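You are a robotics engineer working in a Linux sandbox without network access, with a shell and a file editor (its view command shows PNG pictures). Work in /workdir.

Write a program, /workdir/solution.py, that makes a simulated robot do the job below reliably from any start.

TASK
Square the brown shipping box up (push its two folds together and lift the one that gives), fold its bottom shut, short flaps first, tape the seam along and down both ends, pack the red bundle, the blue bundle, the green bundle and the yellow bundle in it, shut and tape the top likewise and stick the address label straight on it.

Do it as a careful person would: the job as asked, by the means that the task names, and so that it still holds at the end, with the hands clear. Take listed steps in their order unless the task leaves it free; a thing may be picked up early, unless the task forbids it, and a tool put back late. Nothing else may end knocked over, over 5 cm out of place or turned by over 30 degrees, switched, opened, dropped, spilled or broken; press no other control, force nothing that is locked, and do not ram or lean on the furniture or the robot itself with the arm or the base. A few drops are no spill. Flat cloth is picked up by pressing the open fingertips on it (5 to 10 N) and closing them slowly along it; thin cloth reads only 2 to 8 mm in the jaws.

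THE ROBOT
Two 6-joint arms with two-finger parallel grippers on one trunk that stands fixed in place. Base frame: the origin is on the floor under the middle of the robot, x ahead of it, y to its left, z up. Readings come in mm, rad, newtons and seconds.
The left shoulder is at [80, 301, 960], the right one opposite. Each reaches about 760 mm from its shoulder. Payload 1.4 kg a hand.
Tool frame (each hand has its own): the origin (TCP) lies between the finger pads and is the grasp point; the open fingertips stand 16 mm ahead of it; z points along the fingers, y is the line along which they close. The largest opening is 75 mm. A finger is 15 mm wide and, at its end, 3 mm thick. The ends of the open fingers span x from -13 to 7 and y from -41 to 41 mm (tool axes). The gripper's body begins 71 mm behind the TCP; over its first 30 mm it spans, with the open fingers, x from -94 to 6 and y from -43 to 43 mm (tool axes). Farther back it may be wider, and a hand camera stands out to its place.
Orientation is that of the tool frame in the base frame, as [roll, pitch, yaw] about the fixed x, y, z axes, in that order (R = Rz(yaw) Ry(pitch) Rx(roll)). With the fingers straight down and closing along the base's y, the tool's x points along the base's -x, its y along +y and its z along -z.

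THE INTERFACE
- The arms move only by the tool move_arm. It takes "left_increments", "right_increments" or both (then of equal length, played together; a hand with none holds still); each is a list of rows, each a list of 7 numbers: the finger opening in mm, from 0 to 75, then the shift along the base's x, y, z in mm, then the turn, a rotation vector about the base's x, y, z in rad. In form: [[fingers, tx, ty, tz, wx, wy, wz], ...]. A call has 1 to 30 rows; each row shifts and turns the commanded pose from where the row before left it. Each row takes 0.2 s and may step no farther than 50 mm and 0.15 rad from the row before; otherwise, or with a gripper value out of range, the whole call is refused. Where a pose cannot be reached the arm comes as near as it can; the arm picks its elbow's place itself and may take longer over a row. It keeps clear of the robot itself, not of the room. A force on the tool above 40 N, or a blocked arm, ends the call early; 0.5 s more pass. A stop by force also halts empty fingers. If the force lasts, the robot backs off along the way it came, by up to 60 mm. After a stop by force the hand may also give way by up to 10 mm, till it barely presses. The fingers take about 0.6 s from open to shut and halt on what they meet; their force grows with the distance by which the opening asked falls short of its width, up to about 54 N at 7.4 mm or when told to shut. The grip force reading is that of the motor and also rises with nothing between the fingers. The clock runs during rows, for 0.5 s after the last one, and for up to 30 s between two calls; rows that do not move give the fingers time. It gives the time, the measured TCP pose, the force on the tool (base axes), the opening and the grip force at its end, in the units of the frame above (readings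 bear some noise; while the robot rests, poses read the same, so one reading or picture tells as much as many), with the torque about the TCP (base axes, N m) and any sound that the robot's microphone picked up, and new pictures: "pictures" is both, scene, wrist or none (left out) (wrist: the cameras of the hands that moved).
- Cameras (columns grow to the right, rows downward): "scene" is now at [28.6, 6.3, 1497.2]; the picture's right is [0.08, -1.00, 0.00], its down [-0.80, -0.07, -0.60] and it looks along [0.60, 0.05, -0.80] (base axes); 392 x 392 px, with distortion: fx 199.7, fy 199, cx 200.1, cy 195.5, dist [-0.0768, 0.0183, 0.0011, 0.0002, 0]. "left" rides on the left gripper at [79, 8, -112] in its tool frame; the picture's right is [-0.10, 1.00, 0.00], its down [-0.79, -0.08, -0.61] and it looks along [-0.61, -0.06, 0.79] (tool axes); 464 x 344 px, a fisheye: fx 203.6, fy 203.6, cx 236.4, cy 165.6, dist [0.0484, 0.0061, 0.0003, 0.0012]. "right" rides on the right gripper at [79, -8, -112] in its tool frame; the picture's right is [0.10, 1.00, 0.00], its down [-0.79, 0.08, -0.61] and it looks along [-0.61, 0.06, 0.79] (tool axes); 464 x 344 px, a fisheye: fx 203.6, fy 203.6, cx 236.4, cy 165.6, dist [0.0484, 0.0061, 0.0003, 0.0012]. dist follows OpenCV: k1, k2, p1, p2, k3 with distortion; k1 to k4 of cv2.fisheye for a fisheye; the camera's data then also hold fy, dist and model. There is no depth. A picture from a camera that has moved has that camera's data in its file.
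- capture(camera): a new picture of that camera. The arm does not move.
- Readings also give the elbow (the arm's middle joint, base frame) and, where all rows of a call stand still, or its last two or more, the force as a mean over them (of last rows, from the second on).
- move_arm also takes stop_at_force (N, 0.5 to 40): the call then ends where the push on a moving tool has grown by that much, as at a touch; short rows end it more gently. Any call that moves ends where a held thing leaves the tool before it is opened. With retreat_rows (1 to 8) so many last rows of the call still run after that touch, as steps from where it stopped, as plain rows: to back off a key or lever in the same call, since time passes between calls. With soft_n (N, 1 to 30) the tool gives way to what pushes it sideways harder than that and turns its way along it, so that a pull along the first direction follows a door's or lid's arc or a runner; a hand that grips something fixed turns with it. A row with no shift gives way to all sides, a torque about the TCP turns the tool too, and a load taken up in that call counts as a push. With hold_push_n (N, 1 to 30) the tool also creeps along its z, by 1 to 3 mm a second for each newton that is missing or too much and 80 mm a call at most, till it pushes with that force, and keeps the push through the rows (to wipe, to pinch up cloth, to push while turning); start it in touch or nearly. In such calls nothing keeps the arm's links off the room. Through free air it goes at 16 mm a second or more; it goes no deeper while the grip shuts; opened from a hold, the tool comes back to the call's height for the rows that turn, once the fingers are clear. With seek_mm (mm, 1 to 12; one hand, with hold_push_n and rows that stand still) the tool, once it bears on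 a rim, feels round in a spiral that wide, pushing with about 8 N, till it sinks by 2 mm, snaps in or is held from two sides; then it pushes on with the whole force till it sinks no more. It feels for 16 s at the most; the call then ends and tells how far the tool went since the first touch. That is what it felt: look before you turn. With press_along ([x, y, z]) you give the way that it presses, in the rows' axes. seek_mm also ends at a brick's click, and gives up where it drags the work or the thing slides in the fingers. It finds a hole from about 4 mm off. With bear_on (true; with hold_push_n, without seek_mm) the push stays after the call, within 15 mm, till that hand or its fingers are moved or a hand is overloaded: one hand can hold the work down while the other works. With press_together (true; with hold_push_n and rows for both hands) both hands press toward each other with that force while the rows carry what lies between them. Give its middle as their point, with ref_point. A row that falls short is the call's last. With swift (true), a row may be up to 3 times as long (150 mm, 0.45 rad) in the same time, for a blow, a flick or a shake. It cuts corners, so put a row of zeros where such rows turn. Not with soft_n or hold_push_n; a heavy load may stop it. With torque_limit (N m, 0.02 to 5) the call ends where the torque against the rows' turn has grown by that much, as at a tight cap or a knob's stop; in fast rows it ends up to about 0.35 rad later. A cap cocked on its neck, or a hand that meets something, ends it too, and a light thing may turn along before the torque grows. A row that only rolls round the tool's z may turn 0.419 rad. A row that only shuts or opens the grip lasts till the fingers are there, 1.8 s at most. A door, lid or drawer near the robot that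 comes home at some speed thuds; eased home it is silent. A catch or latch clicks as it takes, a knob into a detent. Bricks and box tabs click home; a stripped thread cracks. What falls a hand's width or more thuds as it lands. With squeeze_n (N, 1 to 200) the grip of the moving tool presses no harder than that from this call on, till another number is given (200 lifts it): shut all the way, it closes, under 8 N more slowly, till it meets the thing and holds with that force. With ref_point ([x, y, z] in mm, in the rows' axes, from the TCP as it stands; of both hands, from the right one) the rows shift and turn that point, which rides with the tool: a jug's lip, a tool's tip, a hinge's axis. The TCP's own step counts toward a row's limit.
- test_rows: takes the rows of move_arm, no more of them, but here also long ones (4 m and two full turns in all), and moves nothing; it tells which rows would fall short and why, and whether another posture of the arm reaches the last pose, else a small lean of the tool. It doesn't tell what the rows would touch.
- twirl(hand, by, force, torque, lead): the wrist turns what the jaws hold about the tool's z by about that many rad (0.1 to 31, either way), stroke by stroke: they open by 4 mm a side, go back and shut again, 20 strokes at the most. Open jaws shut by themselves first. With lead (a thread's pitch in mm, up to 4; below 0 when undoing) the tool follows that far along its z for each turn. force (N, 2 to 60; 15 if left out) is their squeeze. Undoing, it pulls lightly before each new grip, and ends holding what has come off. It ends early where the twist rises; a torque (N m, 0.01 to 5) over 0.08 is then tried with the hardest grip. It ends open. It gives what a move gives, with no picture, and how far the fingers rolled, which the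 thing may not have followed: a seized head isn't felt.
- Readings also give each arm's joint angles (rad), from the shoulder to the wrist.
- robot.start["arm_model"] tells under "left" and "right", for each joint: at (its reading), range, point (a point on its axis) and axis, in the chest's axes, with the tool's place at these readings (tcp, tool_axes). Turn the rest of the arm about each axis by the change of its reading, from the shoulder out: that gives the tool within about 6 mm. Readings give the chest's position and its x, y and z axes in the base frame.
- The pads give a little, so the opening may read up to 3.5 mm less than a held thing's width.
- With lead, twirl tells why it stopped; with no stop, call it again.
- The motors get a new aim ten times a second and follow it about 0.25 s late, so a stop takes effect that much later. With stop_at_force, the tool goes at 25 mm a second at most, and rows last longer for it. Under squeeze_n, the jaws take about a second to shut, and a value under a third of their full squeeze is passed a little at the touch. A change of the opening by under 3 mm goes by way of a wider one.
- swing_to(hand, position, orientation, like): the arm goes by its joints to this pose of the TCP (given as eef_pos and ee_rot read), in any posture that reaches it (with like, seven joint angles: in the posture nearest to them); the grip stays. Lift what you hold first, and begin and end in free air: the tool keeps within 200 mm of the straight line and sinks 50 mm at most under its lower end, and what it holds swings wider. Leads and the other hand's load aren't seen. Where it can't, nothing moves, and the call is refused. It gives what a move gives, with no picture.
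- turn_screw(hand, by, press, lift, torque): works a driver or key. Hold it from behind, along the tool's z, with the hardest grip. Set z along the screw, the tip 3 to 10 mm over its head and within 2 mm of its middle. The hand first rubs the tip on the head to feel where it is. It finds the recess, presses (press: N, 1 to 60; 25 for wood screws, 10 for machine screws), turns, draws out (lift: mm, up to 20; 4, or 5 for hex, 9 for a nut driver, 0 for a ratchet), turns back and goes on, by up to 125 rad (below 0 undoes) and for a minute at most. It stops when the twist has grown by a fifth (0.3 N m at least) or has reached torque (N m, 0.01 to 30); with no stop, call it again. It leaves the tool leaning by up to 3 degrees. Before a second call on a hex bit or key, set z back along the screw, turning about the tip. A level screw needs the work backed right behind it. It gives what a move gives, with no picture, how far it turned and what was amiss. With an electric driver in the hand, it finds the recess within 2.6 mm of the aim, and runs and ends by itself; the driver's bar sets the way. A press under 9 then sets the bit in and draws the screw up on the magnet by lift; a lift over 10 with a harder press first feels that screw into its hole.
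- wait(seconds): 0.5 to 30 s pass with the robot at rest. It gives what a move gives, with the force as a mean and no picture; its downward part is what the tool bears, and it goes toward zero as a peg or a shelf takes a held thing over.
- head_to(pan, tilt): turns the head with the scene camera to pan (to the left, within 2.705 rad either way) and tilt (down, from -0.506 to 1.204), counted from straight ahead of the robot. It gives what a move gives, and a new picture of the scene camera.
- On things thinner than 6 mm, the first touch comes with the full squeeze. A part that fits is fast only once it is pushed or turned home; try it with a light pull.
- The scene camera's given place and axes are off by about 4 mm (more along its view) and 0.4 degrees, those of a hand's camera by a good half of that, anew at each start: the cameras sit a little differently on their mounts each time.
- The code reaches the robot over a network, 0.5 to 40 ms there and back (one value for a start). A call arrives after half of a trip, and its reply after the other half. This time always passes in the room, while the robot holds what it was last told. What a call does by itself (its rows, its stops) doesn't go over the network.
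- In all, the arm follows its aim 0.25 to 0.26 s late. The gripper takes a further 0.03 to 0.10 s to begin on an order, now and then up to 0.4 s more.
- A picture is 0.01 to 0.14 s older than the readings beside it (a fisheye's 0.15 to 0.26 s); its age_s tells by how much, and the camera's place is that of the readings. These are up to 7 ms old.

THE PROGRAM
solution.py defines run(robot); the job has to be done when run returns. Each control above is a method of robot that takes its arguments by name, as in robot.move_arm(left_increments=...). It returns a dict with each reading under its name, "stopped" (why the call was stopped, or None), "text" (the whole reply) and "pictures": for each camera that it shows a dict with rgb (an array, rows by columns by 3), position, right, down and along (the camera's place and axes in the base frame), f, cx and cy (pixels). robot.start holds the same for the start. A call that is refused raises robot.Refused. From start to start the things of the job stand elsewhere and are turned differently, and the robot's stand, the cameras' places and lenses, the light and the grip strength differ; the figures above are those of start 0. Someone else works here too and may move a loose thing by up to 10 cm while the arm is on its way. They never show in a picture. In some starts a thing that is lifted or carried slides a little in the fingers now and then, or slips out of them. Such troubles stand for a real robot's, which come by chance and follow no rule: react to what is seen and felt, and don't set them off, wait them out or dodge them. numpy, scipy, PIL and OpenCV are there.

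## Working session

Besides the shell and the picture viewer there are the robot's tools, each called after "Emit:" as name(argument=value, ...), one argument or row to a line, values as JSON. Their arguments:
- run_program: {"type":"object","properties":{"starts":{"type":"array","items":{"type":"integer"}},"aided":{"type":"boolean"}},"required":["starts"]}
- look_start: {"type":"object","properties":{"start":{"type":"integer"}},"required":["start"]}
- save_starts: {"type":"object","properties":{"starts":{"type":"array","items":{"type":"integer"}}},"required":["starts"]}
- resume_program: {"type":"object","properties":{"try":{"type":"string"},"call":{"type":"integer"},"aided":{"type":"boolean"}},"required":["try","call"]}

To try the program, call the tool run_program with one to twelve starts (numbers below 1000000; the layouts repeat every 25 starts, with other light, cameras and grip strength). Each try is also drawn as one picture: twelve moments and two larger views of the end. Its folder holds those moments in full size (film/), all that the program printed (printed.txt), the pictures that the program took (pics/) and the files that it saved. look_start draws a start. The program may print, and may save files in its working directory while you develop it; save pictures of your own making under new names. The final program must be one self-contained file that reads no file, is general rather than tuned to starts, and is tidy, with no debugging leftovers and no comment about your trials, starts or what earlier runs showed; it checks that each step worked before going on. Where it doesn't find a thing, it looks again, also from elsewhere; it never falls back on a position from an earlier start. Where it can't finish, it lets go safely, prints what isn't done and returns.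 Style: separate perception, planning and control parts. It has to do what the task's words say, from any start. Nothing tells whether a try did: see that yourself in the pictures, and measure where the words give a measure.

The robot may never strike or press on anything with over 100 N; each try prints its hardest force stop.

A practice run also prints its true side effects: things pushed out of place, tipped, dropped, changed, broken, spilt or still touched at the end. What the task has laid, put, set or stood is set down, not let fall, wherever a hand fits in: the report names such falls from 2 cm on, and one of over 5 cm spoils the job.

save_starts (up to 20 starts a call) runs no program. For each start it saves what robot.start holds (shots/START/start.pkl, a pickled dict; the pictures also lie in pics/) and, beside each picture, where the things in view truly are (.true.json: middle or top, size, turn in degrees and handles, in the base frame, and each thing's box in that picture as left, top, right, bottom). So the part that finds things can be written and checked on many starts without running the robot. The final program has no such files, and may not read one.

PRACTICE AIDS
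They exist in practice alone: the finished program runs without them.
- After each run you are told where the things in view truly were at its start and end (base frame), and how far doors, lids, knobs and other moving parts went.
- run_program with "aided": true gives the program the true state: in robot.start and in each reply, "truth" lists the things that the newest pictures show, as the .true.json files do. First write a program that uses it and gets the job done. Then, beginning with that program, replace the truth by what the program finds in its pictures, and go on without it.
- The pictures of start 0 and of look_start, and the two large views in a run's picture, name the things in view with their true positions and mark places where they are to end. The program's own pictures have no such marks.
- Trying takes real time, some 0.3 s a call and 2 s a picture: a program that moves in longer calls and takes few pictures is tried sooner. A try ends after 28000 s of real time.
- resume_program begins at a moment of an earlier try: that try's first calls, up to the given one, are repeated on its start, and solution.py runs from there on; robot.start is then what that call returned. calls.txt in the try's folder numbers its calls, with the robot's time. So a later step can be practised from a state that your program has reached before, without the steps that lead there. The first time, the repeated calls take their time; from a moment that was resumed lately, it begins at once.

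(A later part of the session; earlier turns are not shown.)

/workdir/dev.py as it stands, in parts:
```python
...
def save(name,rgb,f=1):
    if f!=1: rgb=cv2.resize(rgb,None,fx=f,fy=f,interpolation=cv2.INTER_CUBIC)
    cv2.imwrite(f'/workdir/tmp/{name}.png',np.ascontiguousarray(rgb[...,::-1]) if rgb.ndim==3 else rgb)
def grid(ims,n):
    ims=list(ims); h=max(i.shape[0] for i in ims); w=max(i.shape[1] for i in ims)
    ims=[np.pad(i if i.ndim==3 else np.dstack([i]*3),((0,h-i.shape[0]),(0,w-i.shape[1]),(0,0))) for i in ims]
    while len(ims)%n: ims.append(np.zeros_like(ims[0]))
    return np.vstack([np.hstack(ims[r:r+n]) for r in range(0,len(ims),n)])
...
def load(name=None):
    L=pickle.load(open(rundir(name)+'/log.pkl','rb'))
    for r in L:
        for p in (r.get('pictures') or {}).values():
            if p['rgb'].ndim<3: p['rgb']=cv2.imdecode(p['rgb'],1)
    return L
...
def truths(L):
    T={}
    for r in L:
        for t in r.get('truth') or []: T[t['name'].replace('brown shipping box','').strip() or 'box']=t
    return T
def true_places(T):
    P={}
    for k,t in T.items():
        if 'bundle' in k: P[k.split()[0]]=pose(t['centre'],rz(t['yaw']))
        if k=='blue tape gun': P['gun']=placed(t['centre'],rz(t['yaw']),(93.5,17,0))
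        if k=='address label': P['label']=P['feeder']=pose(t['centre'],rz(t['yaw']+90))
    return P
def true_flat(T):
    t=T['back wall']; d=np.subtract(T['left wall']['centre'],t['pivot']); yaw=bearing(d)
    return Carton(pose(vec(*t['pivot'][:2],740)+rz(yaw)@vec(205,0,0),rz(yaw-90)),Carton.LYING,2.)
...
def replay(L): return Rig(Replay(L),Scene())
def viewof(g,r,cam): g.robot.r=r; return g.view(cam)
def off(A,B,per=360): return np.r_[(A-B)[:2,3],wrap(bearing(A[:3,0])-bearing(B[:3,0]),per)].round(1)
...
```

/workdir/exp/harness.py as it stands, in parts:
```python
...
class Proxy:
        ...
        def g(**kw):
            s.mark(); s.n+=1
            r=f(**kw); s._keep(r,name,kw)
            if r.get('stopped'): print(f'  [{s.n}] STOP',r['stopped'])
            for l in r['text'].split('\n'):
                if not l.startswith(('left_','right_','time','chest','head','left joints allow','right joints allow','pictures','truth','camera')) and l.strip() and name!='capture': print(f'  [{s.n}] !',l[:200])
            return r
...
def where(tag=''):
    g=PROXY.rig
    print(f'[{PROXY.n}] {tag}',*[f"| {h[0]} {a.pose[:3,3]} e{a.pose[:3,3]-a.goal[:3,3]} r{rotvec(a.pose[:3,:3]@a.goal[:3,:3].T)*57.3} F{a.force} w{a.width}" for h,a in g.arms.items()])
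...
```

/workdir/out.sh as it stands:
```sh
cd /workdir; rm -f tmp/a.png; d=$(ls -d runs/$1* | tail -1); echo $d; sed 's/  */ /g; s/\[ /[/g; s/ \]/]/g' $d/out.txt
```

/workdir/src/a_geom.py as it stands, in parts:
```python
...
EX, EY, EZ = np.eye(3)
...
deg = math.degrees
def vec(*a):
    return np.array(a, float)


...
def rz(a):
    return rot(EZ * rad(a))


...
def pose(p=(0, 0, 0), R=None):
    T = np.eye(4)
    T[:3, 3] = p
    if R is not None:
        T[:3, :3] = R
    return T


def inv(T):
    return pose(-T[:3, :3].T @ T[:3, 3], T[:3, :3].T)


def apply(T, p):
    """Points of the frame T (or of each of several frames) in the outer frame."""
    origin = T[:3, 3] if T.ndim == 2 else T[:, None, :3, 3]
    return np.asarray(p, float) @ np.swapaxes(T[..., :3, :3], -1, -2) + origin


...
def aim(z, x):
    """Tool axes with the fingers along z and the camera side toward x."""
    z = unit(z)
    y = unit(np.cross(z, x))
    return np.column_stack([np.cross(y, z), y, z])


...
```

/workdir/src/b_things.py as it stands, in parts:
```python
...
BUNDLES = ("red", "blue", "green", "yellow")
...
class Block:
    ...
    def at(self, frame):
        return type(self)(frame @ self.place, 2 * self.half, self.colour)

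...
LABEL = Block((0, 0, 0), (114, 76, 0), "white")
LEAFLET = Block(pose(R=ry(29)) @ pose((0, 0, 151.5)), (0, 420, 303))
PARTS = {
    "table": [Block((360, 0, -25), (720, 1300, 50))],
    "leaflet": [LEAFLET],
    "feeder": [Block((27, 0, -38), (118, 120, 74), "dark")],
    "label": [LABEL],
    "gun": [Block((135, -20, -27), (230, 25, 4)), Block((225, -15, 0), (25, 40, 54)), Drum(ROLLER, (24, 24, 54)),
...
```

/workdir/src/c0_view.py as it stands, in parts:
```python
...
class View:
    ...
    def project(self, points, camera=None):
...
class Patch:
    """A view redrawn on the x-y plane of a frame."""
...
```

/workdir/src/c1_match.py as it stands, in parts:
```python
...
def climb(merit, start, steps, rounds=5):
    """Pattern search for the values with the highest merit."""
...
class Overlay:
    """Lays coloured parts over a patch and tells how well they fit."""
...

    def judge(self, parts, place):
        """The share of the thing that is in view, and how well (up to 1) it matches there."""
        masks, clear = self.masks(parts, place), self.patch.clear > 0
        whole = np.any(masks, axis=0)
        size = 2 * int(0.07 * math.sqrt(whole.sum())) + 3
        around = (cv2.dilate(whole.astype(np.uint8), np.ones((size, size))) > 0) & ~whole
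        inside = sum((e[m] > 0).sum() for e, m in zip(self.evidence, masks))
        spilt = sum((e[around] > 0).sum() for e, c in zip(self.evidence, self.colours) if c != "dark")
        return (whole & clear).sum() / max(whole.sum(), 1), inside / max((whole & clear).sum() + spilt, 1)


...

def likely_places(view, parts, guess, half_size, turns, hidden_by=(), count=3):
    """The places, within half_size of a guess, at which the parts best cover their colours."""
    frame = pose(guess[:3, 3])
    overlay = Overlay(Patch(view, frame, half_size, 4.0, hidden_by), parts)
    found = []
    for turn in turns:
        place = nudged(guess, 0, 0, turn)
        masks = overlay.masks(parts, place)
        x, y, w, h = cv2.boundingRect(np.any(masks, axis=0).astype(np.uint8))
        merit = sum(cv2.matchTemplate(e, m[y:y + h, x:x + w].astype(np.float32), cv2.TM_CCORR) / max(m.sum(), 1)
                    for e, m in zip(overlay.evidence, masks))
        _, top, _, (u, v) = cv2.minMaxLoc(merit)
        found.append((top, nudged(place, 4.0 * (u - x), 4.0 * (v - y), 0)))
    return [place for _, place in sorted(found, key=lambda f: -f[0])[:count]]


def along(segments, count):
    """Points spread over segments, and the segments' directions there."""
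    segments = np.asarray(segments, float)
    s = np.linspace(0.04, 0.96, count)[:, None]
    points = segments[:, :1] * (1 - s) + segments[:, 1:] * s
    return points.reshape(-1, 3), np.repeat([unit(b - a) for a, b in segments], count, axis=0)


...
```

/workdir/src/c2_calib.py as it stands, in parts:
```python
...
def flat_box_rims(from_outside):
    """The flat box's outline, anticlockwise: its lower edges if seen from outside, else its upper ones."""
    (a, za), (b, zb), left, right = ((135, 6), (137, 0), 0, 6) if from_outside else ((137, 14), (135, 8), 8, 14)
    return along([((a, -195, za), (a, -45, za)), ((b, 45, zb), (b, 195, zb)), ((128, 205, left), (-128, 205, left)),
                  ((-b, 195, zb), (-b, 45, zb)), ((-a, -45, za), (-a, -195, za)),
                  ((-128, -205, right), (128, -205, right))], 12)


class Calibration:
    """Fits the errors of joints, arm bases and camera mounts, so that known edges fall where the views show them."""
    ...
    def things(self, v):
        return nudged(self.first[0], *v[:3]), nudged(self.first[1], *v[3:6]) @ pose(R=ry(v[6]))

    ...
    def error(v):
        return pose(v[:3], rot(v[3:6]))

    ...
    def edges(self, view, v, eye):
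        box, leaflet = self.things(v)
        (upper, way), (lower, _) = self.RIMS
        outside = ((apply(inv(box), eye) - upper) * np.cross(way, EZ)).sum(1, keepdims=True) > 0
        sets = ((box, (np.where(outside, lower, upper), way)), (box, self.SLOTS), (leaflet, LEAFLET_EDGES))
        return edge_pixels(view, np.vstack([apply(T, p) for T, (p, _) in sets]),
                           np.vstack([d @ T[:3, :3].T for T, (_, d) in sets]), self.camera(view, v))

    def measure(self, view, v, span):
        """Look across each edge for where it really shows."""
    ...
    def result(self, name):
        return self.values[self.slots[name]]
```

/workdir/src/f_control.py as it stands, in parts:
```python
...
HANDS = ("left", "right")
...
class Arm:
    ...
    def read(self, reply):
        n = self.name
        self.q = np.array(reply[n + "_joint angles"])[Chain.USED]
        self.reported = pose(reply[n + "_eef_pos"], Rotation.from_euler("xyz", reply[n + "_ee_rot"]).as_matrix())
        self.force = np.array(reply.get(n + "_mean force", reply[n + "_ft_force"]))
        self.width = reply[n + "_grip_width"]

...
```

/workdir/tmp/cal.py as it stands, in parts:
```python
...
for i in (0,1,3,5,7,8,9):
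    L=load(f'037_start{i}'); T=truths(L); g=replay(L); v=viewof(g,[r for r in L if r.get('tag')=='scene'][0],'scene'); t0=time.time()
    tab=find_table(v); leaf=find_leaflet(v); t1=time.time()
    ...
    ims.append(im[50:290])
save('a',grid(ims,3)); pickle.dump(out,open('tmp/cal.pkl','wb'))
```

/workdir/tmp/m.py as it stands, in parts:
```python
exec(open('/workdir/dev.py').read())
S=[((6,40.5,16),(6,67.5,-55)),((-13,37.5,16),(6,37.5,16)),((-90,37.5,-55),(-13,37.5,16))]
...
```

View /workdir/tmp/a.png

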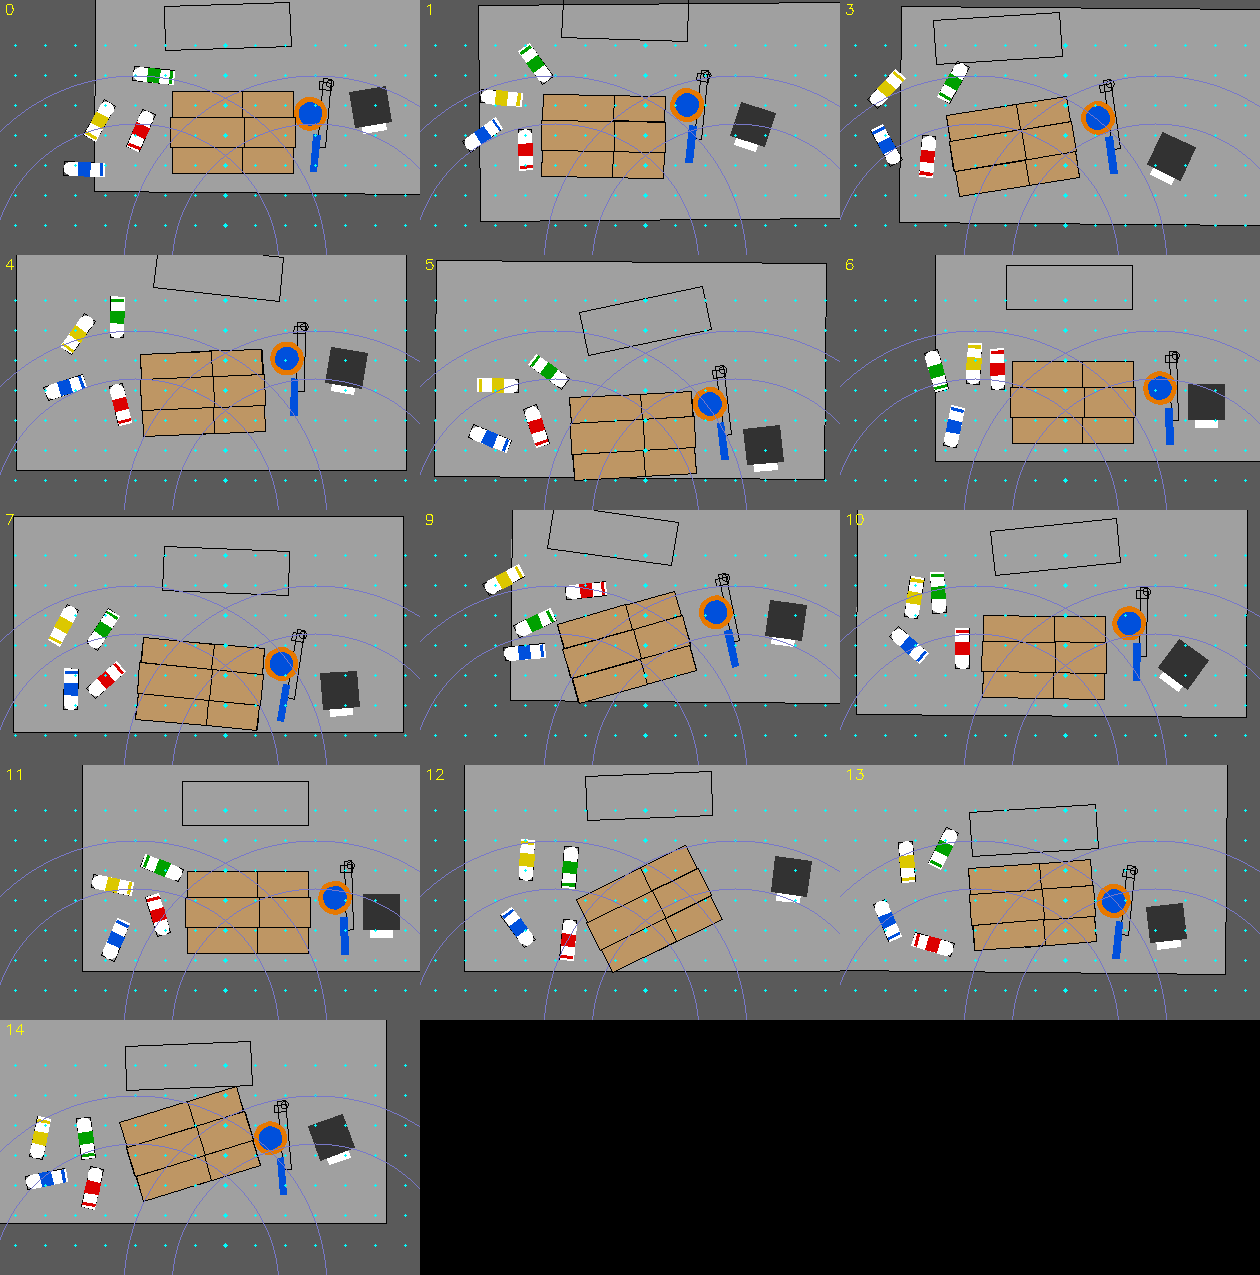

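```bash
cd /workdir && python3 - <<'E'
import re
s=open('src/c1_match.py').read()
a=s.index('    def judge(self'); b=s.index('def likely_places')
s=s[:a]+'''    def tally(self, parts, place):
        """Pixel counts: of the thing, of it in view, of the right colour there, and of that colour just around it."""
        masks = self.masks(parts, place)
        whole = np.any(masks, axis=0)
        size = 2 * int(0.07 * math.sqrt(whole.sum())) + 3
        around = (cv2.dilate(whole.astype(np.uint8), np.ones((size, size))) > 0) & ~whole
        return (whole.sum(), self.patch.clear[whole].sum(), sum((e[m] > 0).sum() for e, m in zip(self.evidence, masks)),
                sum((e[around] > 0).sum() for e, c in zip(self.evidence, self.colours) if c != "dark"))


class Sighting:
    """A thing fitted into views, starting from a guess. Shape gives its parts for any further unknowns."""

    def __init__(self, views, shape, guess, hidden_by=(), unknowns=(), steps=()):
        parts = shape(*unknowns)
        corners = np.vstack([p.corners() for p in parts if p.colour])
        middle, radius = (corners.max(0) + corners.min(0)) / 2, np.linalg.norm(np.ptp(corners, axis=0)) / 2
        centre, half = apply(guess, middle), 1.25 * radius + 40
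        overlays = [Overlay(Patch(v, pose(centre, aim(v.pose[:3, 3] - centre, EX + 0.01 * EY)), (half, half), half / 110,
                                  hidden_by), parts) for v in views]
        start, steps = vec(0, 0, 0, *unknowns), vec(8, 8, deg(8 / radius), *steps)

        def guessed(v):
            return shape(*v[3:]), guess @ pose(middle + (v[0], v[1], 0), rz(v[2])) @ pose(-middle)

        def merit(v):
            thing = guessed(v)
            return sum(o.merit(*thing) for o in overlays) - 3 * np.abs((v - start) / steps).sum()

        best = climb(merit, start, steps)
        parts, self.place = guessed(best)
        self.unknowns = best[3:]
        whole, clear, inside, spilt = np.array([o.tally(parts, self.place) for o in overlays], float).T
        self.seen = (clear / np.maximum(whole, 1)).max()                # the share in the best view
        self.match = inside.sum() / max((clear + spilt).sum(), 1)       # up to 1


'''+s[b:]
open('src/c1_match.py','w').write(s)
E
cat > tmp/t1.py <<'E'
exec(open('/workdir/dev.py').read())
import time; ims=[]; CALS=pickle.load(open('tmp/cal.pkl','rb'))
def draw(v,parts,place,size=150):
    P=np.vstack([apply(place,p.corners()) for p in parts]); u=v.project(P); c=(u.max(0)+u.min(0))/2; r=np.ptp(u,axis=0).max()*.65+5; k=size/2/r
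    im=cv2.warpAffine(v.rgb*(.5+.5*v.clear[...,None]),np.float32([[k,0,size/2-k*c[0]],[0,k,size/2-k*c[1]]]),(size,size),flags=cv2.INTER_CUBIC).clip(0,255).astype(np.uint8)
    for p in parts:
        if p.colour: cv2.polylines(im,[cv2.convexHull(((v.project(apply(place,p.corners()))-c)*k+size/2).round().astype(np.int32))],True,(255,0,255))
    return im
REG={**{c:((550,380,757),(400,420),range(0,360,15)) for c in BUNDLES},'gun':((420,-250,769),(450,400),range(-45,46,10)),'feeder':((430,-430,815),(380,350),range(-45,46,10))}
for i in (0,1,3,5,7,8,9):
    L=load(f'037_start{i}'); T=true_places(truths(L)); g=replay(L); val,tab,B,C=CALS[i]
    g.head_mount=Calibration.error(val[7:13])
    for a,r in((g.left,val[13:28]),(g.right,val[28:43])): a.offsets,a.shift,a.mount=r[:6],r[6:9],Calibration.error(r[9:])
    v=viewof(g,[r for r in L if r.get('tag')=='scene'][0],'scene'); gauge=B@inv(true_flat(truths(L)).foot); out=[]
    for name,(c,half,turns) in REG.items():
        parts=PARTS[name]+(PARTS['label'] if name=='feeder' else []); t0=time.time(); hid=[LEAFLET.at(C)]
        s=max((Sighting([v],lambda:parts,p,hid) for p in likely_places(v,parts,pose(c),half,turns,hid)),key=lambda s:s.match)
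        h=viewof(g,[r for r in L if r.get('tag')=='things'][0],'left' if name in BUNDLES else 'right'); s2=Sighting([h],lambda:parts,s.place,hid)
        print(i,name[:3],off(s.place,gauge@T[name]),round(s.match,2),'|',off(s2.place,gauge@T[name]),round(s2.match,2),round(s2.seen,1),round(time.time()-t0,1))
        if i in(0,5,8): ims+=[draw(v,parts,s.place,190),draw(h,parts,s2.place,190)]
save('a',grid(ims,6))
E
python3 tmp/t1.py | sed 's/  */ /g'
```

```text
0 red [ -2.5 0.5 179.9] 0.67 | [ -4.3 3.9 -178.5] 0.42 1.0 0.2
0 blu [ -3.2 -1.8 -178.9] 0.64 | [ -2.6 4.7 -178.9] 0.81 0.8 0.2
0 gre [ -1.2 0.1 -178.8] 0.69 | [ -7.2 5.7 175.3] 0.67 0.9 0.2
0 yel [ -1.7 -0.4 -179. ] 0.68 | [ -3.5 4.6 179. ] 0.6 1.0 0.2
0 gun [ 6. -2.1 0.5] 0.72 | [10.5 -2.5 0.5] 0.76 1.0 0.2
0 fee [-0.5 0.8 1.6] 0.89 | [ 8. -6.1 -0.7] 0.92 1.0 0.2
1 red [ -1.5 0.2 -179.7] 0.67 | [ -1.3 -2.8 179.9] 0.61 1.0 0.2
1 blu [ 0.5 -0.9 179.4] 0.76 | [ 1.7 -4.4 178.2] 0.85 1.0 0.2
1 gre [ -0.9 1. 178.2] 0.51 | [ -2.6 -2.6 178.6] 0.43 1.0 0.2
1 yel [ 0.4 -0.4 -179. ] 0.7 | [ -1. -6.3 -178.2] 0.75 1.0 0.2
1 gun [ 7.8 -2.4 -0.7] 0.67 | [11.2 -3.3 -0.7] 0.74 1.0 0.2
1 fee [ 3.5 -2. 0.8] 0.91 | [ 4. -7.1 -0.1] 0.92 1.0 0.2
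3 red [ -0.7 -0.8 178.3] 0.68 | [ 0.7 2.1 179. ] 0.67 1.0 0.2
3 blu [ 2.6 0.1 179. ] 0.55 | [ 6. 6.4 -179.4] 0.54 1.0 0.2
3 gre [ -2. -1.3 178.4] 0.63 | [ 83.2 -7.5 -169.8] 0.56 0.2 0.2
3 yel [ -0.1 -3.1 178.9] 0.82 | [ 4.4 0.1 177.3] 0.77 1.0 0.2
3 gun [ 9. -2.4 -1.2] 0.64 | [14. 2.7 -1.2] 0.75 0.9 0.2
3 fee [ 1.7 -5.3 -0.2] 0.89 | [ 7.6 -5.7 -1. ] 0.9 1.0 0.2
5 red [ 1.1 -0.5 179.5] 0.7 | [ -1.9 -1. -178.5] 0.87 0.3 0.2
5 blu [ 2.4 1.7 180. ] 0.63 | [ -0.5 -3.1 -178.4] 0.82 0.1 0.2
5 gre [ 2.9 3.3 -179.6] 0.6 | [ -0.4 5.7 -179.2] 0.7 1.0 0.2
5 yel [ 1.3 3.6 -179.3] 0.73 | [ -3.7 3.6 -178.2] 0.77 1.0 0.2
5 gun [ 4.6 -0.8 -0.2] 0.75 | [12.2 -5.8 0.7] 0.75 0.8 0.2
5 fee [ 1.2 -0.8 1.5] 0.89 | [ 6.2 -7.5 0.7] 0.85 0.7 0.2
7 red [ 1.8 -0.1 -179.8] 0.84 | [ 2.2 0.9 -179.8] 0.89 0.5 0.2
7 blu [ 2.6 1.5 179.4] 0.71 | [ 0.2 3.6 179. ] 0.92 0.4 0.2
7 gre [ 2.4 -0. 178.7] 0.72 | [ 3. 0.8 178.7] 0.56 1.0 0.2
7 yel [ -3. 1.4 178.3] 0.78 | [ -2. 3.1 177.9] 0.67 1.0 0.2
7 gun [ 6.2 -4.1 1.4] 0.72 | [13.1 -8. 2.2] 0.8 0.7 0.2
7 fee [ 3.5 -1.7 1.6] 0.89 | [ 8.3 -5.3 -0.3] 0.8 0.9 0.2
8 red [ -2.2 -2.2 -179.4] 0.7 | [ -5.1 1.9 -179.4] 0.67 0.0 0.2
8 blu [ 0.3 -0.7 -179.8] 0.68 | [-10. 6.2 164.5] 0.85 0.1 0.2
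8 gre [ 0.8 -0.9 179.4] 0.71 | [ -4.8 -1.6 177. ] 0.63 1.0 0.2
8 yel [-415.9 360. -42.7] 0.62 | [-415.9 360. -42.7] 0.0 0.0 0.2
8 gun [ 5.5 0.4 -0.3] 0.73 | [ 4.7 -1.8 -1.1] 0.79 1.0 0.2
8 fee [ 3.5 -0.2 1.3] 0.91 | [ 0.4 -4. 0.1] 0.9 0.8 0.2
9 red [ -0.9 -2.1 -179. ] 0.73 | [ -4.6 3.5 177.1] 0.69 1.0 0.2
9 blu [ -1.9 -1.5 178.8] 0.66 | [ -1.6 1.5 -179.6] 0.88 1.0 0.2
9 gre [ -0.7 -1.9 -178.6] 0.72 | [ -1.1 1.2 179. ] 0.68 1.0 0.2
9 yel [ -3.1 -1.9 -178.7] 0.8 | [ -7.8 2.3 177.4] 0.77 1.0 0.2
9 gun [ 9.9 -2.7 0.1] 0.63 | [10.6 -3.6 0.1] 0.74 1.0 0.2
9 fee [ 6.1 -3.4 -0.4] 0.89 | [ 7.6 -6.7 -0.4] 0.92 1.0 0.2
```

View /workdir/tmp/a.png

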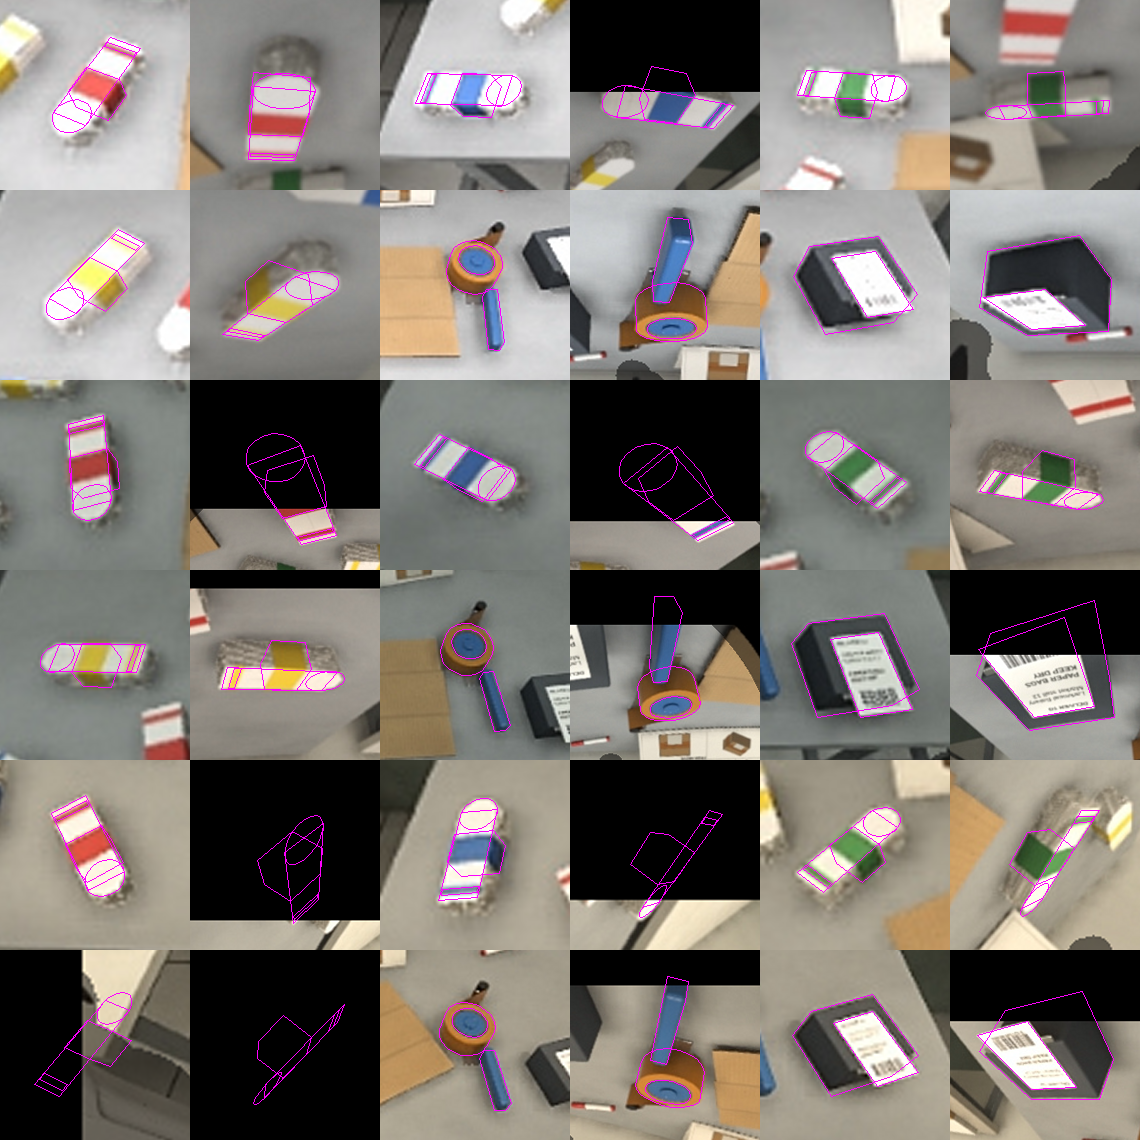

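```bash
cd /workdir && cat > tmp/t2.py <<'E'
exec(open('/workdir/dev.py').read())
CALS=pickle.load(open('tmp/cal.pkl','rb')); D={}
for i in (0,1,3,5,7,8,9):
    L=load(f'037_start{i}'); g=replay(L); v=viewof(g,[r for r in L if r.get('tag')=='scene'][0],'scene')
    D[i]=(g,[v]+[viewof(g,r,h) for r in L if r.get('tag')=='cal' for h in HANDS],true_flat(truths(L)).foot)
def trial():
    R=[];M={0:[],1:[]}
    for i,(g,V,tf) in D.items():
        c=Calibration(g.arms,V,*CALS[i][2:]); B,C=c.things(c.values)
        R.append(np.r_[off(B,tf),c.values[6],c.result('scene')[:3],c.result('left')[6:12],c.result('right')[6:12],np.mean(c.agreement)*100])
        for k,(v,u) in enumerate(zip(V,c.used)):
            seen,left,found,_=c.measure(v,c.values[u],2.5); p=c.edges(v,c.values[u],v.pose[:3,3])[0]
            M[k>0].append(np.where(found,((seen-p)*left).sum(1),np.nan))
    print(np.mean(R,0).round(1)); print(np.std(R,0).round(1))
    for k in M:
        m=np.array(M[k]); print('  inward px',[np.nanmean(x).round(2) for x in np.split(m,[12,24,36,48,60,72,82,92,108,124,140],1)])
trial()
E
python3 tmp/t2.py | sed 's/  */ /g; s/np.float64//g'
```

```text
[-5.5 -0.1 -0.1 0. -0.5 -2.1 -5.1 1.7 0.3 4.5 -0.3 -0.2 -1.8 -5.1 -3.7 8.7 0.2 0.3 -1.8 89.4]
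[ 5.1 4.5 0.3 0.1 0.9 2. 5. 10.5 1.8 1.5 1.2 1.8 2.4 3.5 4.7 2.5 0.7 1.8 2.6 2. ]
 inward px [(0.12), (0.2), (0.46), (0.46), (-0.02), (0.22), (0.18), (0.02), (-0.12), (-0.25), (-0.15), (-0.34)]
 inward px [(0.15), (-0.09), (0.39), (0.01), (0.01), (-0.05), (0.17), (-0.09), (0.21), (-0.38), (0.03), (-0.26)]
```

```bash
cd /workdir && sed -i '$d' tmp/t2.py && cat >> tmp/t2.py <<'E'
R0=Calibration.RIMS; S0=Calibration.SLOTS; E0=LEAFLET_EDGES
for sx,sy,ly,lz in ((1,1,0,0),(1,.5,1,0),(1.5,1.5,1,0)):
    Calibration.RIMS=[(p*(1-sx/136,1-sy/205,1),d) for p,d in R0]; LEAFLET_EDGES=(E0[0]*(1+lz/303,1+ly/210,1+lz/303),E0[1]); print(sx,sy,ly,lz); trial()
E
python3 tmp/t2.py | sed 's/  */ /g; s/np.float64//g'; python3 - <<'E'
exec(open('/workdir/dev.py').read())
for k,t in truths(load('037_start0')).items():
    if 'wall' in k or 'flap' in k or k=='box': print(k,t['centre'],t['size'],t.get('now'))
E
```

```text
1 1 0 0
[-6.4 -0.8 -0.1 0.5 -0.7 -2. -3.4 0.8 -0.4 2.9 -0.4 -0.6 -0.2 -5.6 -3.7 7.3 0.3 0.2 -0.8 90.2]
[ 4.2 3.8 0.4 0.1 0.8 1.5 4.5 10.2 1.3 1.5 1.2 1.7 2.4 4. 4.7 2.5 0.7 1.6 2.4 2.4]
 inward px [(0.01), (0.1), (0.37), (0.31), (-0.15), (0.17), (0.17), (0.01), (0.0), (-0.15), (-0.02), (-0.24)]
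 inward px [(0.11), (-0.14), (0.38), (-0.03), (-0.02), (-0.03), (0.14), (-0.06), (0.23), (-0.3), (0.1), (-0.22)]
1 0.5 1 0
[-6.6 -0.7 -0.1 0.5 -0.7 -2.4 -4.9 0.7 0.1 3.1 -0.5 -0.5 -0.5 -5.4 -4.3 7.1 0.4 0.3 -1.2 90.2]
[ 4.3 3.6 0.4 0.2 0.8 1.5 4.9 10.2 1.5 1.7 1.2 1.8 2.5 4.1 4.4 2.7 0.6 1.7 2.3 2.2]
 inward px [(0.02), (0.09), (0.42), (0.25), (-0.25), (0.15), (0.16), (-0.02), (-0.03), (-0.02), (-0.1), (-0.11)]
 inward px [(0.07), (-0.17), (0.42), (-0.06), (-0.04), (-0.01), (0.15), (-0.04), (0.2), (-0.22), (0.04), (-0.16)]
1.5 1.5 1 0
[-6.2 -1.2 -0.1 0.7 -0.8 -1.6 -2.6 1. -0.7 1.7 -0.4 -0.8 0.3 -5. -3.9 6.3 0.4 0.2 -0.7 90.7]
[ 3.6 3. 0.4 0.2 0.8 1.3 4.6 10.2 1.9 1.9 1.2 1.8 2.5 4.4 4.3 2.6 0.6 1.6 2.1 2.1]
 inward px [(-0.05), (0.02), (0.29), (0.19), (-0.27), (0.12), (0.17), (0.02), (0.03), (0.0), (-0.01), (-0.06)]
 inward px [(0.09), (-0.19), (0.32), (-0.05), (-0.05), (-0.05), (0.15), (-0.03), (0.2), (-0.18), (0.06), (-0.12)]Traceback (most recent call last):
  File "<stdin>", line 3, in <module>
KeyError: 'size'
```

```bash
cd /workdir && python3 - <<'E'
s=open('src/c2_calib.py').read()
s=s.replace('''    (a, za), (b, zb), left, right = ((135, 6), (137, 0), 0, 6) if from_outside else ((137, 14), (135, 8), 8, 14)
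    return along([((a, -195, za), (a, -45, za)), ((b, 45, zb), (b, 195, zb)), ((128, 205, left), (-128, 205, left)),
                  ((-b, 195, zb), (-b, 45, zb)), ((-a, -45, za), (-a, -195, za)),
                  ((-128, -205, right), (128, -205, right))], 12)''','''    a, za, b, zb = (133.5, 6, 135.5, 0) if from_outside else (135.5, 14, 133.5, 8)
    fold = 203.5
    return along([((a, -195, za), (a, -45, za)), ((b, 45, zb), (b, 195, zb)), ((128, fold, zb), (-128, fold, zb)),
                  ((-b, 195, zb), (-b, 45, zb)), ((-a, -45, za), (-a, -195, za)),
                  ((-128, -fold, za), (128, -fold, za))], 12)''')
open('src/c2_calib.py','w').write(s)
s=open('src/b_things.py').read().replace('(0, 420, 303)','(0, 422, 303)'); open('src/b_things.py','w').write(s)
E
sh out.sh 010 | cut -c1-230 | head -32; sh out.sh 016 | cut -c1-230; cat exp/e19.py exp/e20.py
```

```text
runs/010_start6
[5] | l [436.3 199. 753.] e[-3.7 -1.3 1.7] r[-0.1 0.7 0.] F[-3.2 0.3 3.3] w0.0 | r [438.1 -203.5 773.1] e[-1.8 3.6 8.1] r[0.9 0.2 0.1] F[-5.8 0.7 10.6] w74.9
[6] | l [439.8 194.3 753.3] e[-0.2 2. 2.] r[-0.2 0.4 0.5] F[-1.4 3.5 4.1] w0.0 | r [438.7 -193.3 766.9] e[-1.3 3.8 2.] r[0.4 0.1 0.7] F[-5.7 -1.2 6.7] w74.5
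[7] 16 | l [438.9 186.4 754.1] e[-1. -5.9 2.8] r[-0.8 0.3 -0.1] F[-1.8 15.1 3.5] w0.0 | r [439.5 -187.4 768.] e[-0.4 9.7 3.] r[1. 0. 0.4] F[-4. -16.7 5.9] w74.6
[8] | l [438.9 186.4 754.1] e[-1. -5.9 2.8] r[-0.8 0.4 -0.] F[-1.7 14.5 3.1] w0.0 | r [441.9 -186.7 788.1] e[1.9 6.3 -12.] r[1.1 0.1 0.4] F[-0.9 -14.7 -1.4] w75.1
[10] t=11.1 16: kbf=0 ktf=0 kw=178 box[461.0, 60.0, 747.0] yaw-90.0 tilt3 fbf=0 ftf=0 lbf=0 ltf=0 lw=2 rbf=-0
[12] 22 | l [438.7 184.2 754.7] e[-1.3 -8.1 3.4] r[-1.1 0.4 -0.2] F[-2.7 20.4 3.7] w0.0 | r [439.7 -186.3 767.9] e[-0.2 10.8 2.9] r[1.3 0.1 0.3] F[-0.5 -19.1 8.5] w75.1
[13] | l [438.5 184.2 754.7] e[-1.5 -8.1 3.4] r[-1.1 0.5 -0.2] F[-3. 20.7 3.] w0.0 | r [441.1 -184.5 788.7] e[1.2 8.5 -11.5] r[1.3 0.1 0.6] F[-0.2 -20.4 -2.2] w75.1
[15] t=16.2 22: kbf=0 ktf=0 kw=178 box[460.0, 60.0, 747.0] yaw-90.0 tilt3 fbf=0 lbf=0 ltf=0 lw=2 rbf=-0
[17] 28 | l [438.7 182.4 755.2] e[-1.3 -9.9 4.] r[-1.4 0.4 -0.2] F[-1.1 25.4 4.] w0.0 | r [439.8 -183.9 768.2] e[-0.1 13.2 3.2] r[1.6 0.2 0.5] F[-0.8 -24.4 7.8] w75.1
[18] | l [438.7 182.4 755.2] e[-1.3 -9.9 4.] r[-1.4 0.4 -0.2] F[-1. 24.6 4.3] w0.0 | r [440.7 -181.6 792.1] e[0.7 11.4 -8.] r[1.6 0.1 0.6] F[-1.5 -25.7 -0.2] w75.1
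[20] t=21.4 28: kbf=0 ktf=0 kw=170 box[460.0, 59.0, 742.0] yaw-90.0 tilt0 fbf=0 lbf=0 ltf=0 lw=10 rbf=-0
[22] | l [440. 190. 753.2] e[0. -2.3 2.] r[-0.4 0.3 0.2] F[-0.9 4.2 3.4] w0.0 | r [441.2 -179.1 846.] e[1.4 -19.2 -14.4] r[-4.4 0.8 0.1] F[-0.4 -7.2 -1.4] w75.0
[24] t=25.2 40: kbf=0 ktf=0 kw=167 box[460.0, 60.0, 756.0] yaw-90.0 tilt7 fbf=0 lbf=0 ltf=0 lw=13 rbf=-0
[25] | l [440. 190. 753.2] e[0. -2.3 2.] r[-0.4 0.3 0.2] F[-1.3 3.4 3.4] w0.0 | r [445.3 -114.9 903.9] e[5.3 -12.3 -1.2] r[-3.6 -1.4 0.6] F[-4.4 -6.6 2.5] w75.0
[27] t=27.6 65: kbf=0 ktf=0 kw=122 box[462.0, 59.0, 742.0] yaw-89.0 tilt0 fbf=0 lbf=0 ltf=0 lw=58 rbf=-0 rtf=-0 rw=58
[28] | l [449.9 195.3 757.7] e[9.9 0.7 8.9] r[0.1 -2.9 -1.] F[-5.4 1.1 6.2] w0.0 | r [447.3 -25.3 928.9] e[7.3 5.7 7.9] r[0.6 -2.8 0.] F[-5.1 -4.9 3.] w75.0
[30] t=30.5 90: kbf=0 ktf=0 kw=88 box[469.0, 61.0, 746.0] yaw-91.0 tilt2 lbf=0 ltf=0 lw=92 rbf=-0 rtf=-0 rw=92
[31] | l [449.6 194.5 757.9] e[9.6 -0.1 9.1] r[-0.3 -2.8 -0.9] F[-4.1 1.2 5.6] w0.0 | r [446.6 26.6 917.5] e[6.6 13.6 2.2] r[1.9 -2.6 0.6] F[-5.8 -5. -0.2] w75.0
[33] t=32.9 105: kbf=0 ktf=0 kw=67 box[469.0, 60.0, 747.0] yaw-91.0 tilt3 fbf=0 lbf=0 ltf=0 lw=113 rbf=-0 rw=113
Traceback (most recent call last):
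 File "solution.py", line 463, in run
 try: main(P)
 ~~~~^^^
 File "solution.py", line 491, in main
 g.move({L:placed((X,182,739),RL,TIP),R:[right(a) for a in np.linspace(a0,a1,8)[1:]]},15,rest=2); a0=a1; where(); snap(str(a1),'scene','right')
 ~~~~~~^^^^^^^^^^^^^^^^^^^^^^^^^^^^^^^^^^^^^^^^^^^^^^^^^^^^^^^^^^^^^^^^^^^^^^^^^^^^^^^^^^^^^^^^^
 File "solution.py", line 359, in move
 raise Trouble(f"the {arm.name} arm can't reach {leg[1][:3, 3].round()}")
<run_path>.Trouble: the right arm can't reach [440. 43. 904.]
END call 33 real 43 cpu 1
runs/016_start6
[36] t=39.6 out: kbf=0 ktf=0 kw=66 box[466.0, 50.0, 742.0] yaw-91.0 tilt0 fbf=1 lbf=0 ltf=0 lw=114 rbf=-0 rtf=-0 rw=114
[37] | l [251.7 345.2 878.3] e[1.7 0.6 -0.5] r[-0.1 0.2 -0.3] F[2.4 1. -1.2] w0.0 | r [450.7 93.8 879.4] e[7.8 4.7 11.5] r[0.4 -2.9 -0.2] F[-3.7 -5.5 4.6] w74.8
[38] t=43.4 135: kbf=0 ktf=0 kw=45 box[475.0, 71.0, 742.0] yaw-92.0 tilt0 fbf=1 lbf=0 ltf=1 lw=135 rbf=-0 rtf=-0 rw=135
[40] t=48.8 released: kbf=0 ktf=0 kw=97 box[474.0, 69.0, 742.0] yaw-91.0 tilt0 fbf=1 lbf=0 ltf=1 lw=83 rbf=-0 rtf=-0 rw=83
[42] | l [250.5 345.1 878.3] e[0.5 0.4 -0.5] r[-0.1 0.4 -0.3] F[1.9 1.2 -1.1] w0.0 | r [466.6 151.9 870.2] e[23.7 28.9 50.6] r[7.6 -7.1 -0.8] F[-5.6 -7.4 10.3] w74.7
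[43] t=56.2 155: kbf=0 ktf=0 kw=45 box[493.0, 141.0, 742.0] yaw-100.0 tilt0 fbf=1 lbf=0 lw=135 rbf=-0 rtf=-0 rw=135
[45] t=62.6 released: kbf=0 ktf=0 kw=88 box[475.0, 89.0, 742.0] yaw-95.0 tilt0 fbf=1 lbf=0 ltf=1 lw=92 rbf=-0 rtf=-0 rw=92
END call 45 real 28 cpu 1
ROL=vec(235,-30,0)
def gun(c,s,a,h,th):
    u=-s*math.cos(rad(th))-EZ*math.sin(rad(th)); v=-s*math.sin(rad(th))+EZ*math.cos(rad(th))
    return placed(c+s*a+EZ*h,np.column_stack([u,v,np.cross(u,v)]),ROL)
def gunpose(P):
    t=P.truth['blue tape gun']; print('   gun',{k:t[k] for k in('centre','yaw','tilt','handles','foot_top_z')})
def main(P):
    g=devrig(P,6); L,R=g.left,g.right; A=(L,R); snap()
    c,yaw=boxpose(); C=pose((c[0],c[1],927),rz(yaw))
    def hand(a,ang,F=0,r=66):
        s=a.side; d=vec(0,-s*math.sin(rad(ang)),math.cos(rad(ang))); n=vec(0,s*math.cos(rad(ang)),math.sin(rad(ang)))
        return C@placed(vec(0,87*s,0)+r*d+2*n,rz(-75*s)@ry(-np.interp(ang,[0,90],[60,50]))@DOWN,(np.interp(ang,[30,50],[-13,6]),0,16)), -F*C[:3,:3]@n
    a0=30
    for top in (50,70,90):
        g.move({a:[hand(a,x,x/13) for x in np.linspace(a0,top,4)[1:]] for a in A},12,rest=2); a0=top; snap(str(top))
        print('      ',*[f'e{a.pose[:3,3]-a.goal[:3,3]} F{a.force}' for a in A])
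    for k in range(3):
        g.note(P.wait(seconds=3)); snap('w'); print('      ',*[f'e{a.pose[:3,3]-a.goal[:3,3]} F{a.force}' for a in A])
    g.move({a:[hand(a,x,max(0,x-60)/13) for x in range(80,20,-10)] for a in A},15); snap('released')
    g.move({a:shifted(a.goal,(-30,a.side*120,0)) for a in A})
    gunpose(P); t=P.truth['blue tape gun']; G=pose(t['handles'][0],rz(t['yaw']))
    hold=pose((30,0,-4),aim((.26,0,-.97),-EX)); R.grip=55
    g.swing({R:G@hold@pose((0,0,-70))}); g.settle(R); g.move({R:G@hold},15,rest=2); g.settle(R); g.jaws({R:0},rows=5); where(); near()
    R.load=(apply(inv(hold),(110,10,0)),4.0)
    G1=pose((350,-370,769),rz(58))
    g.move({R:[shifted(G,(0,0,15))@hold,shifted(G1,(0,0,15))@hold]},20,rest=2); snap('lifted'); gunpose(P); where()
    g.move({R:G1@hold},8); R.load=None; g.jaws({R:0}); g.jaws({R:55}); g.move({R:R.goal@pose((0,0,-90))}); snap('turned'); gunpose(P)
    t=P.truth['blue tape gun']; G=pose(t['handles'][0],rz(t['yaw']))
    hold=pose((40,0,-6),aim((.17,0,-.98),EX))
    g.swing({R:G@hold@pose((0,0,-80))}); g.settle(R); g.move({R:G@hold},15,rest=2); g.settle(R); g.jaws({R:0},rows=5); where(); near(); snap('rev','right','scene'); gunpose(P)
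    R.load=(apply(inv(hold),(110,10,0)),4.0)
    g.move({R:shifted(R.goal,(0,0,120))},15,rest=2); where(); snap('up','right','scene'); gunpose(P)
def main(P):
    g=devrig(P,6); L,R=g.left,g.right; A=(L,R)
    B0=pose((471.5,2.5,927),rz(-5)); B1=pose((440,30,927),rz(-25))
    grasp=pose((0,87,0),rx(53))@pose((-106,0,60),ry(-70)@DOWN); L.grip=30
    g.swing({L:shifted(B0@grasp@pose((0,0,-60)),(0,80,0))}); g.move({L:B0@grasp@pose((0,0,-60))}); g.settle(L); g.move({L:B0@grasp},15); g.jaws({L:0},rows=4); where()
    g.move({L:[blend(B0,B1,k/4)@grasp for k in (1,2,3,4)]},15,rest=2); g.jaws({L:30}); g.move({L:L.goal@pose((0,0,-60))}); g.move({L:shifted(L.goal,(0,100,30))}); snap('turned')
    c,yaw=boxpose(); C=pose((c[0],c[1],929),rz(yaw)); c=C[:3,3]; s=-C[:3,0]; print(c,yaw)
    hold=pose((40,0,-6),aim((.17,0,-.98),EX)); R.push_point=apply(inv(hold),ROL)
    def at(a,h,th,F=(0,0)): return gun(c,s,a,h,th)@hold, s*F[0]+EZ*F[1]
    def info(tag,*cams):
        print('   roller',apply(inv(C)@R.pose,R.push_point),'goal',apply(inv(C)@R.goal,R.push_point),'F',R.force,g.reply['right_wrist_torque'],'w',R.width,'L',L.force); snap(tag,'scene',*cams)
        print('  ',[(k,P.seen[k]) for k in P.seen if 'tape' in k and 'gun' not in k])
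    L.grip=75; L.push_point=vec(6,0,16)
    TL=C@placed((-70,0,0),rz(-25)@ry(-42)@DOWN,(6,0,16))
    g.move({L:[shifted(L.goal,(0,0,30)),shifted(TL,(0,0,70))]}); g.settle(L)
    g.move({L:[(shifted(TL,(0,0,45)),vec(0,0,0)),(shifted(TL,(0,0,25)),vec(0,0,-6)),(TL,vec(0,0,-11))]},8,rest=3); where(); snap('held','scene','left')
    g.swing({R:shifted(at(-100,40,75)[0],(0,-130,0))}); g.move({R:[at(-160,20,85),at(-160,-55,85)]}); g.settle(R); info('ready'); gunpose(P); near()
    g.move({R:[at(-136,-55,85),at(-136,-55,85,(3,0))]},6,rest=3); info('touch')
    g.move({R:at(-136,0,85,(3,0))},6,rest=2); info('up')
    g.move({R:[at(-132,9,78,(2,-2)),at(-124,12,70,(0,-3)),at(-100,12,60,(0,-3))]},6,rest=2); info('over')
    g.move({R:at(-65,12,60,(0,-3))},6,rest=2); info('along','left'); gunpose(P)
```

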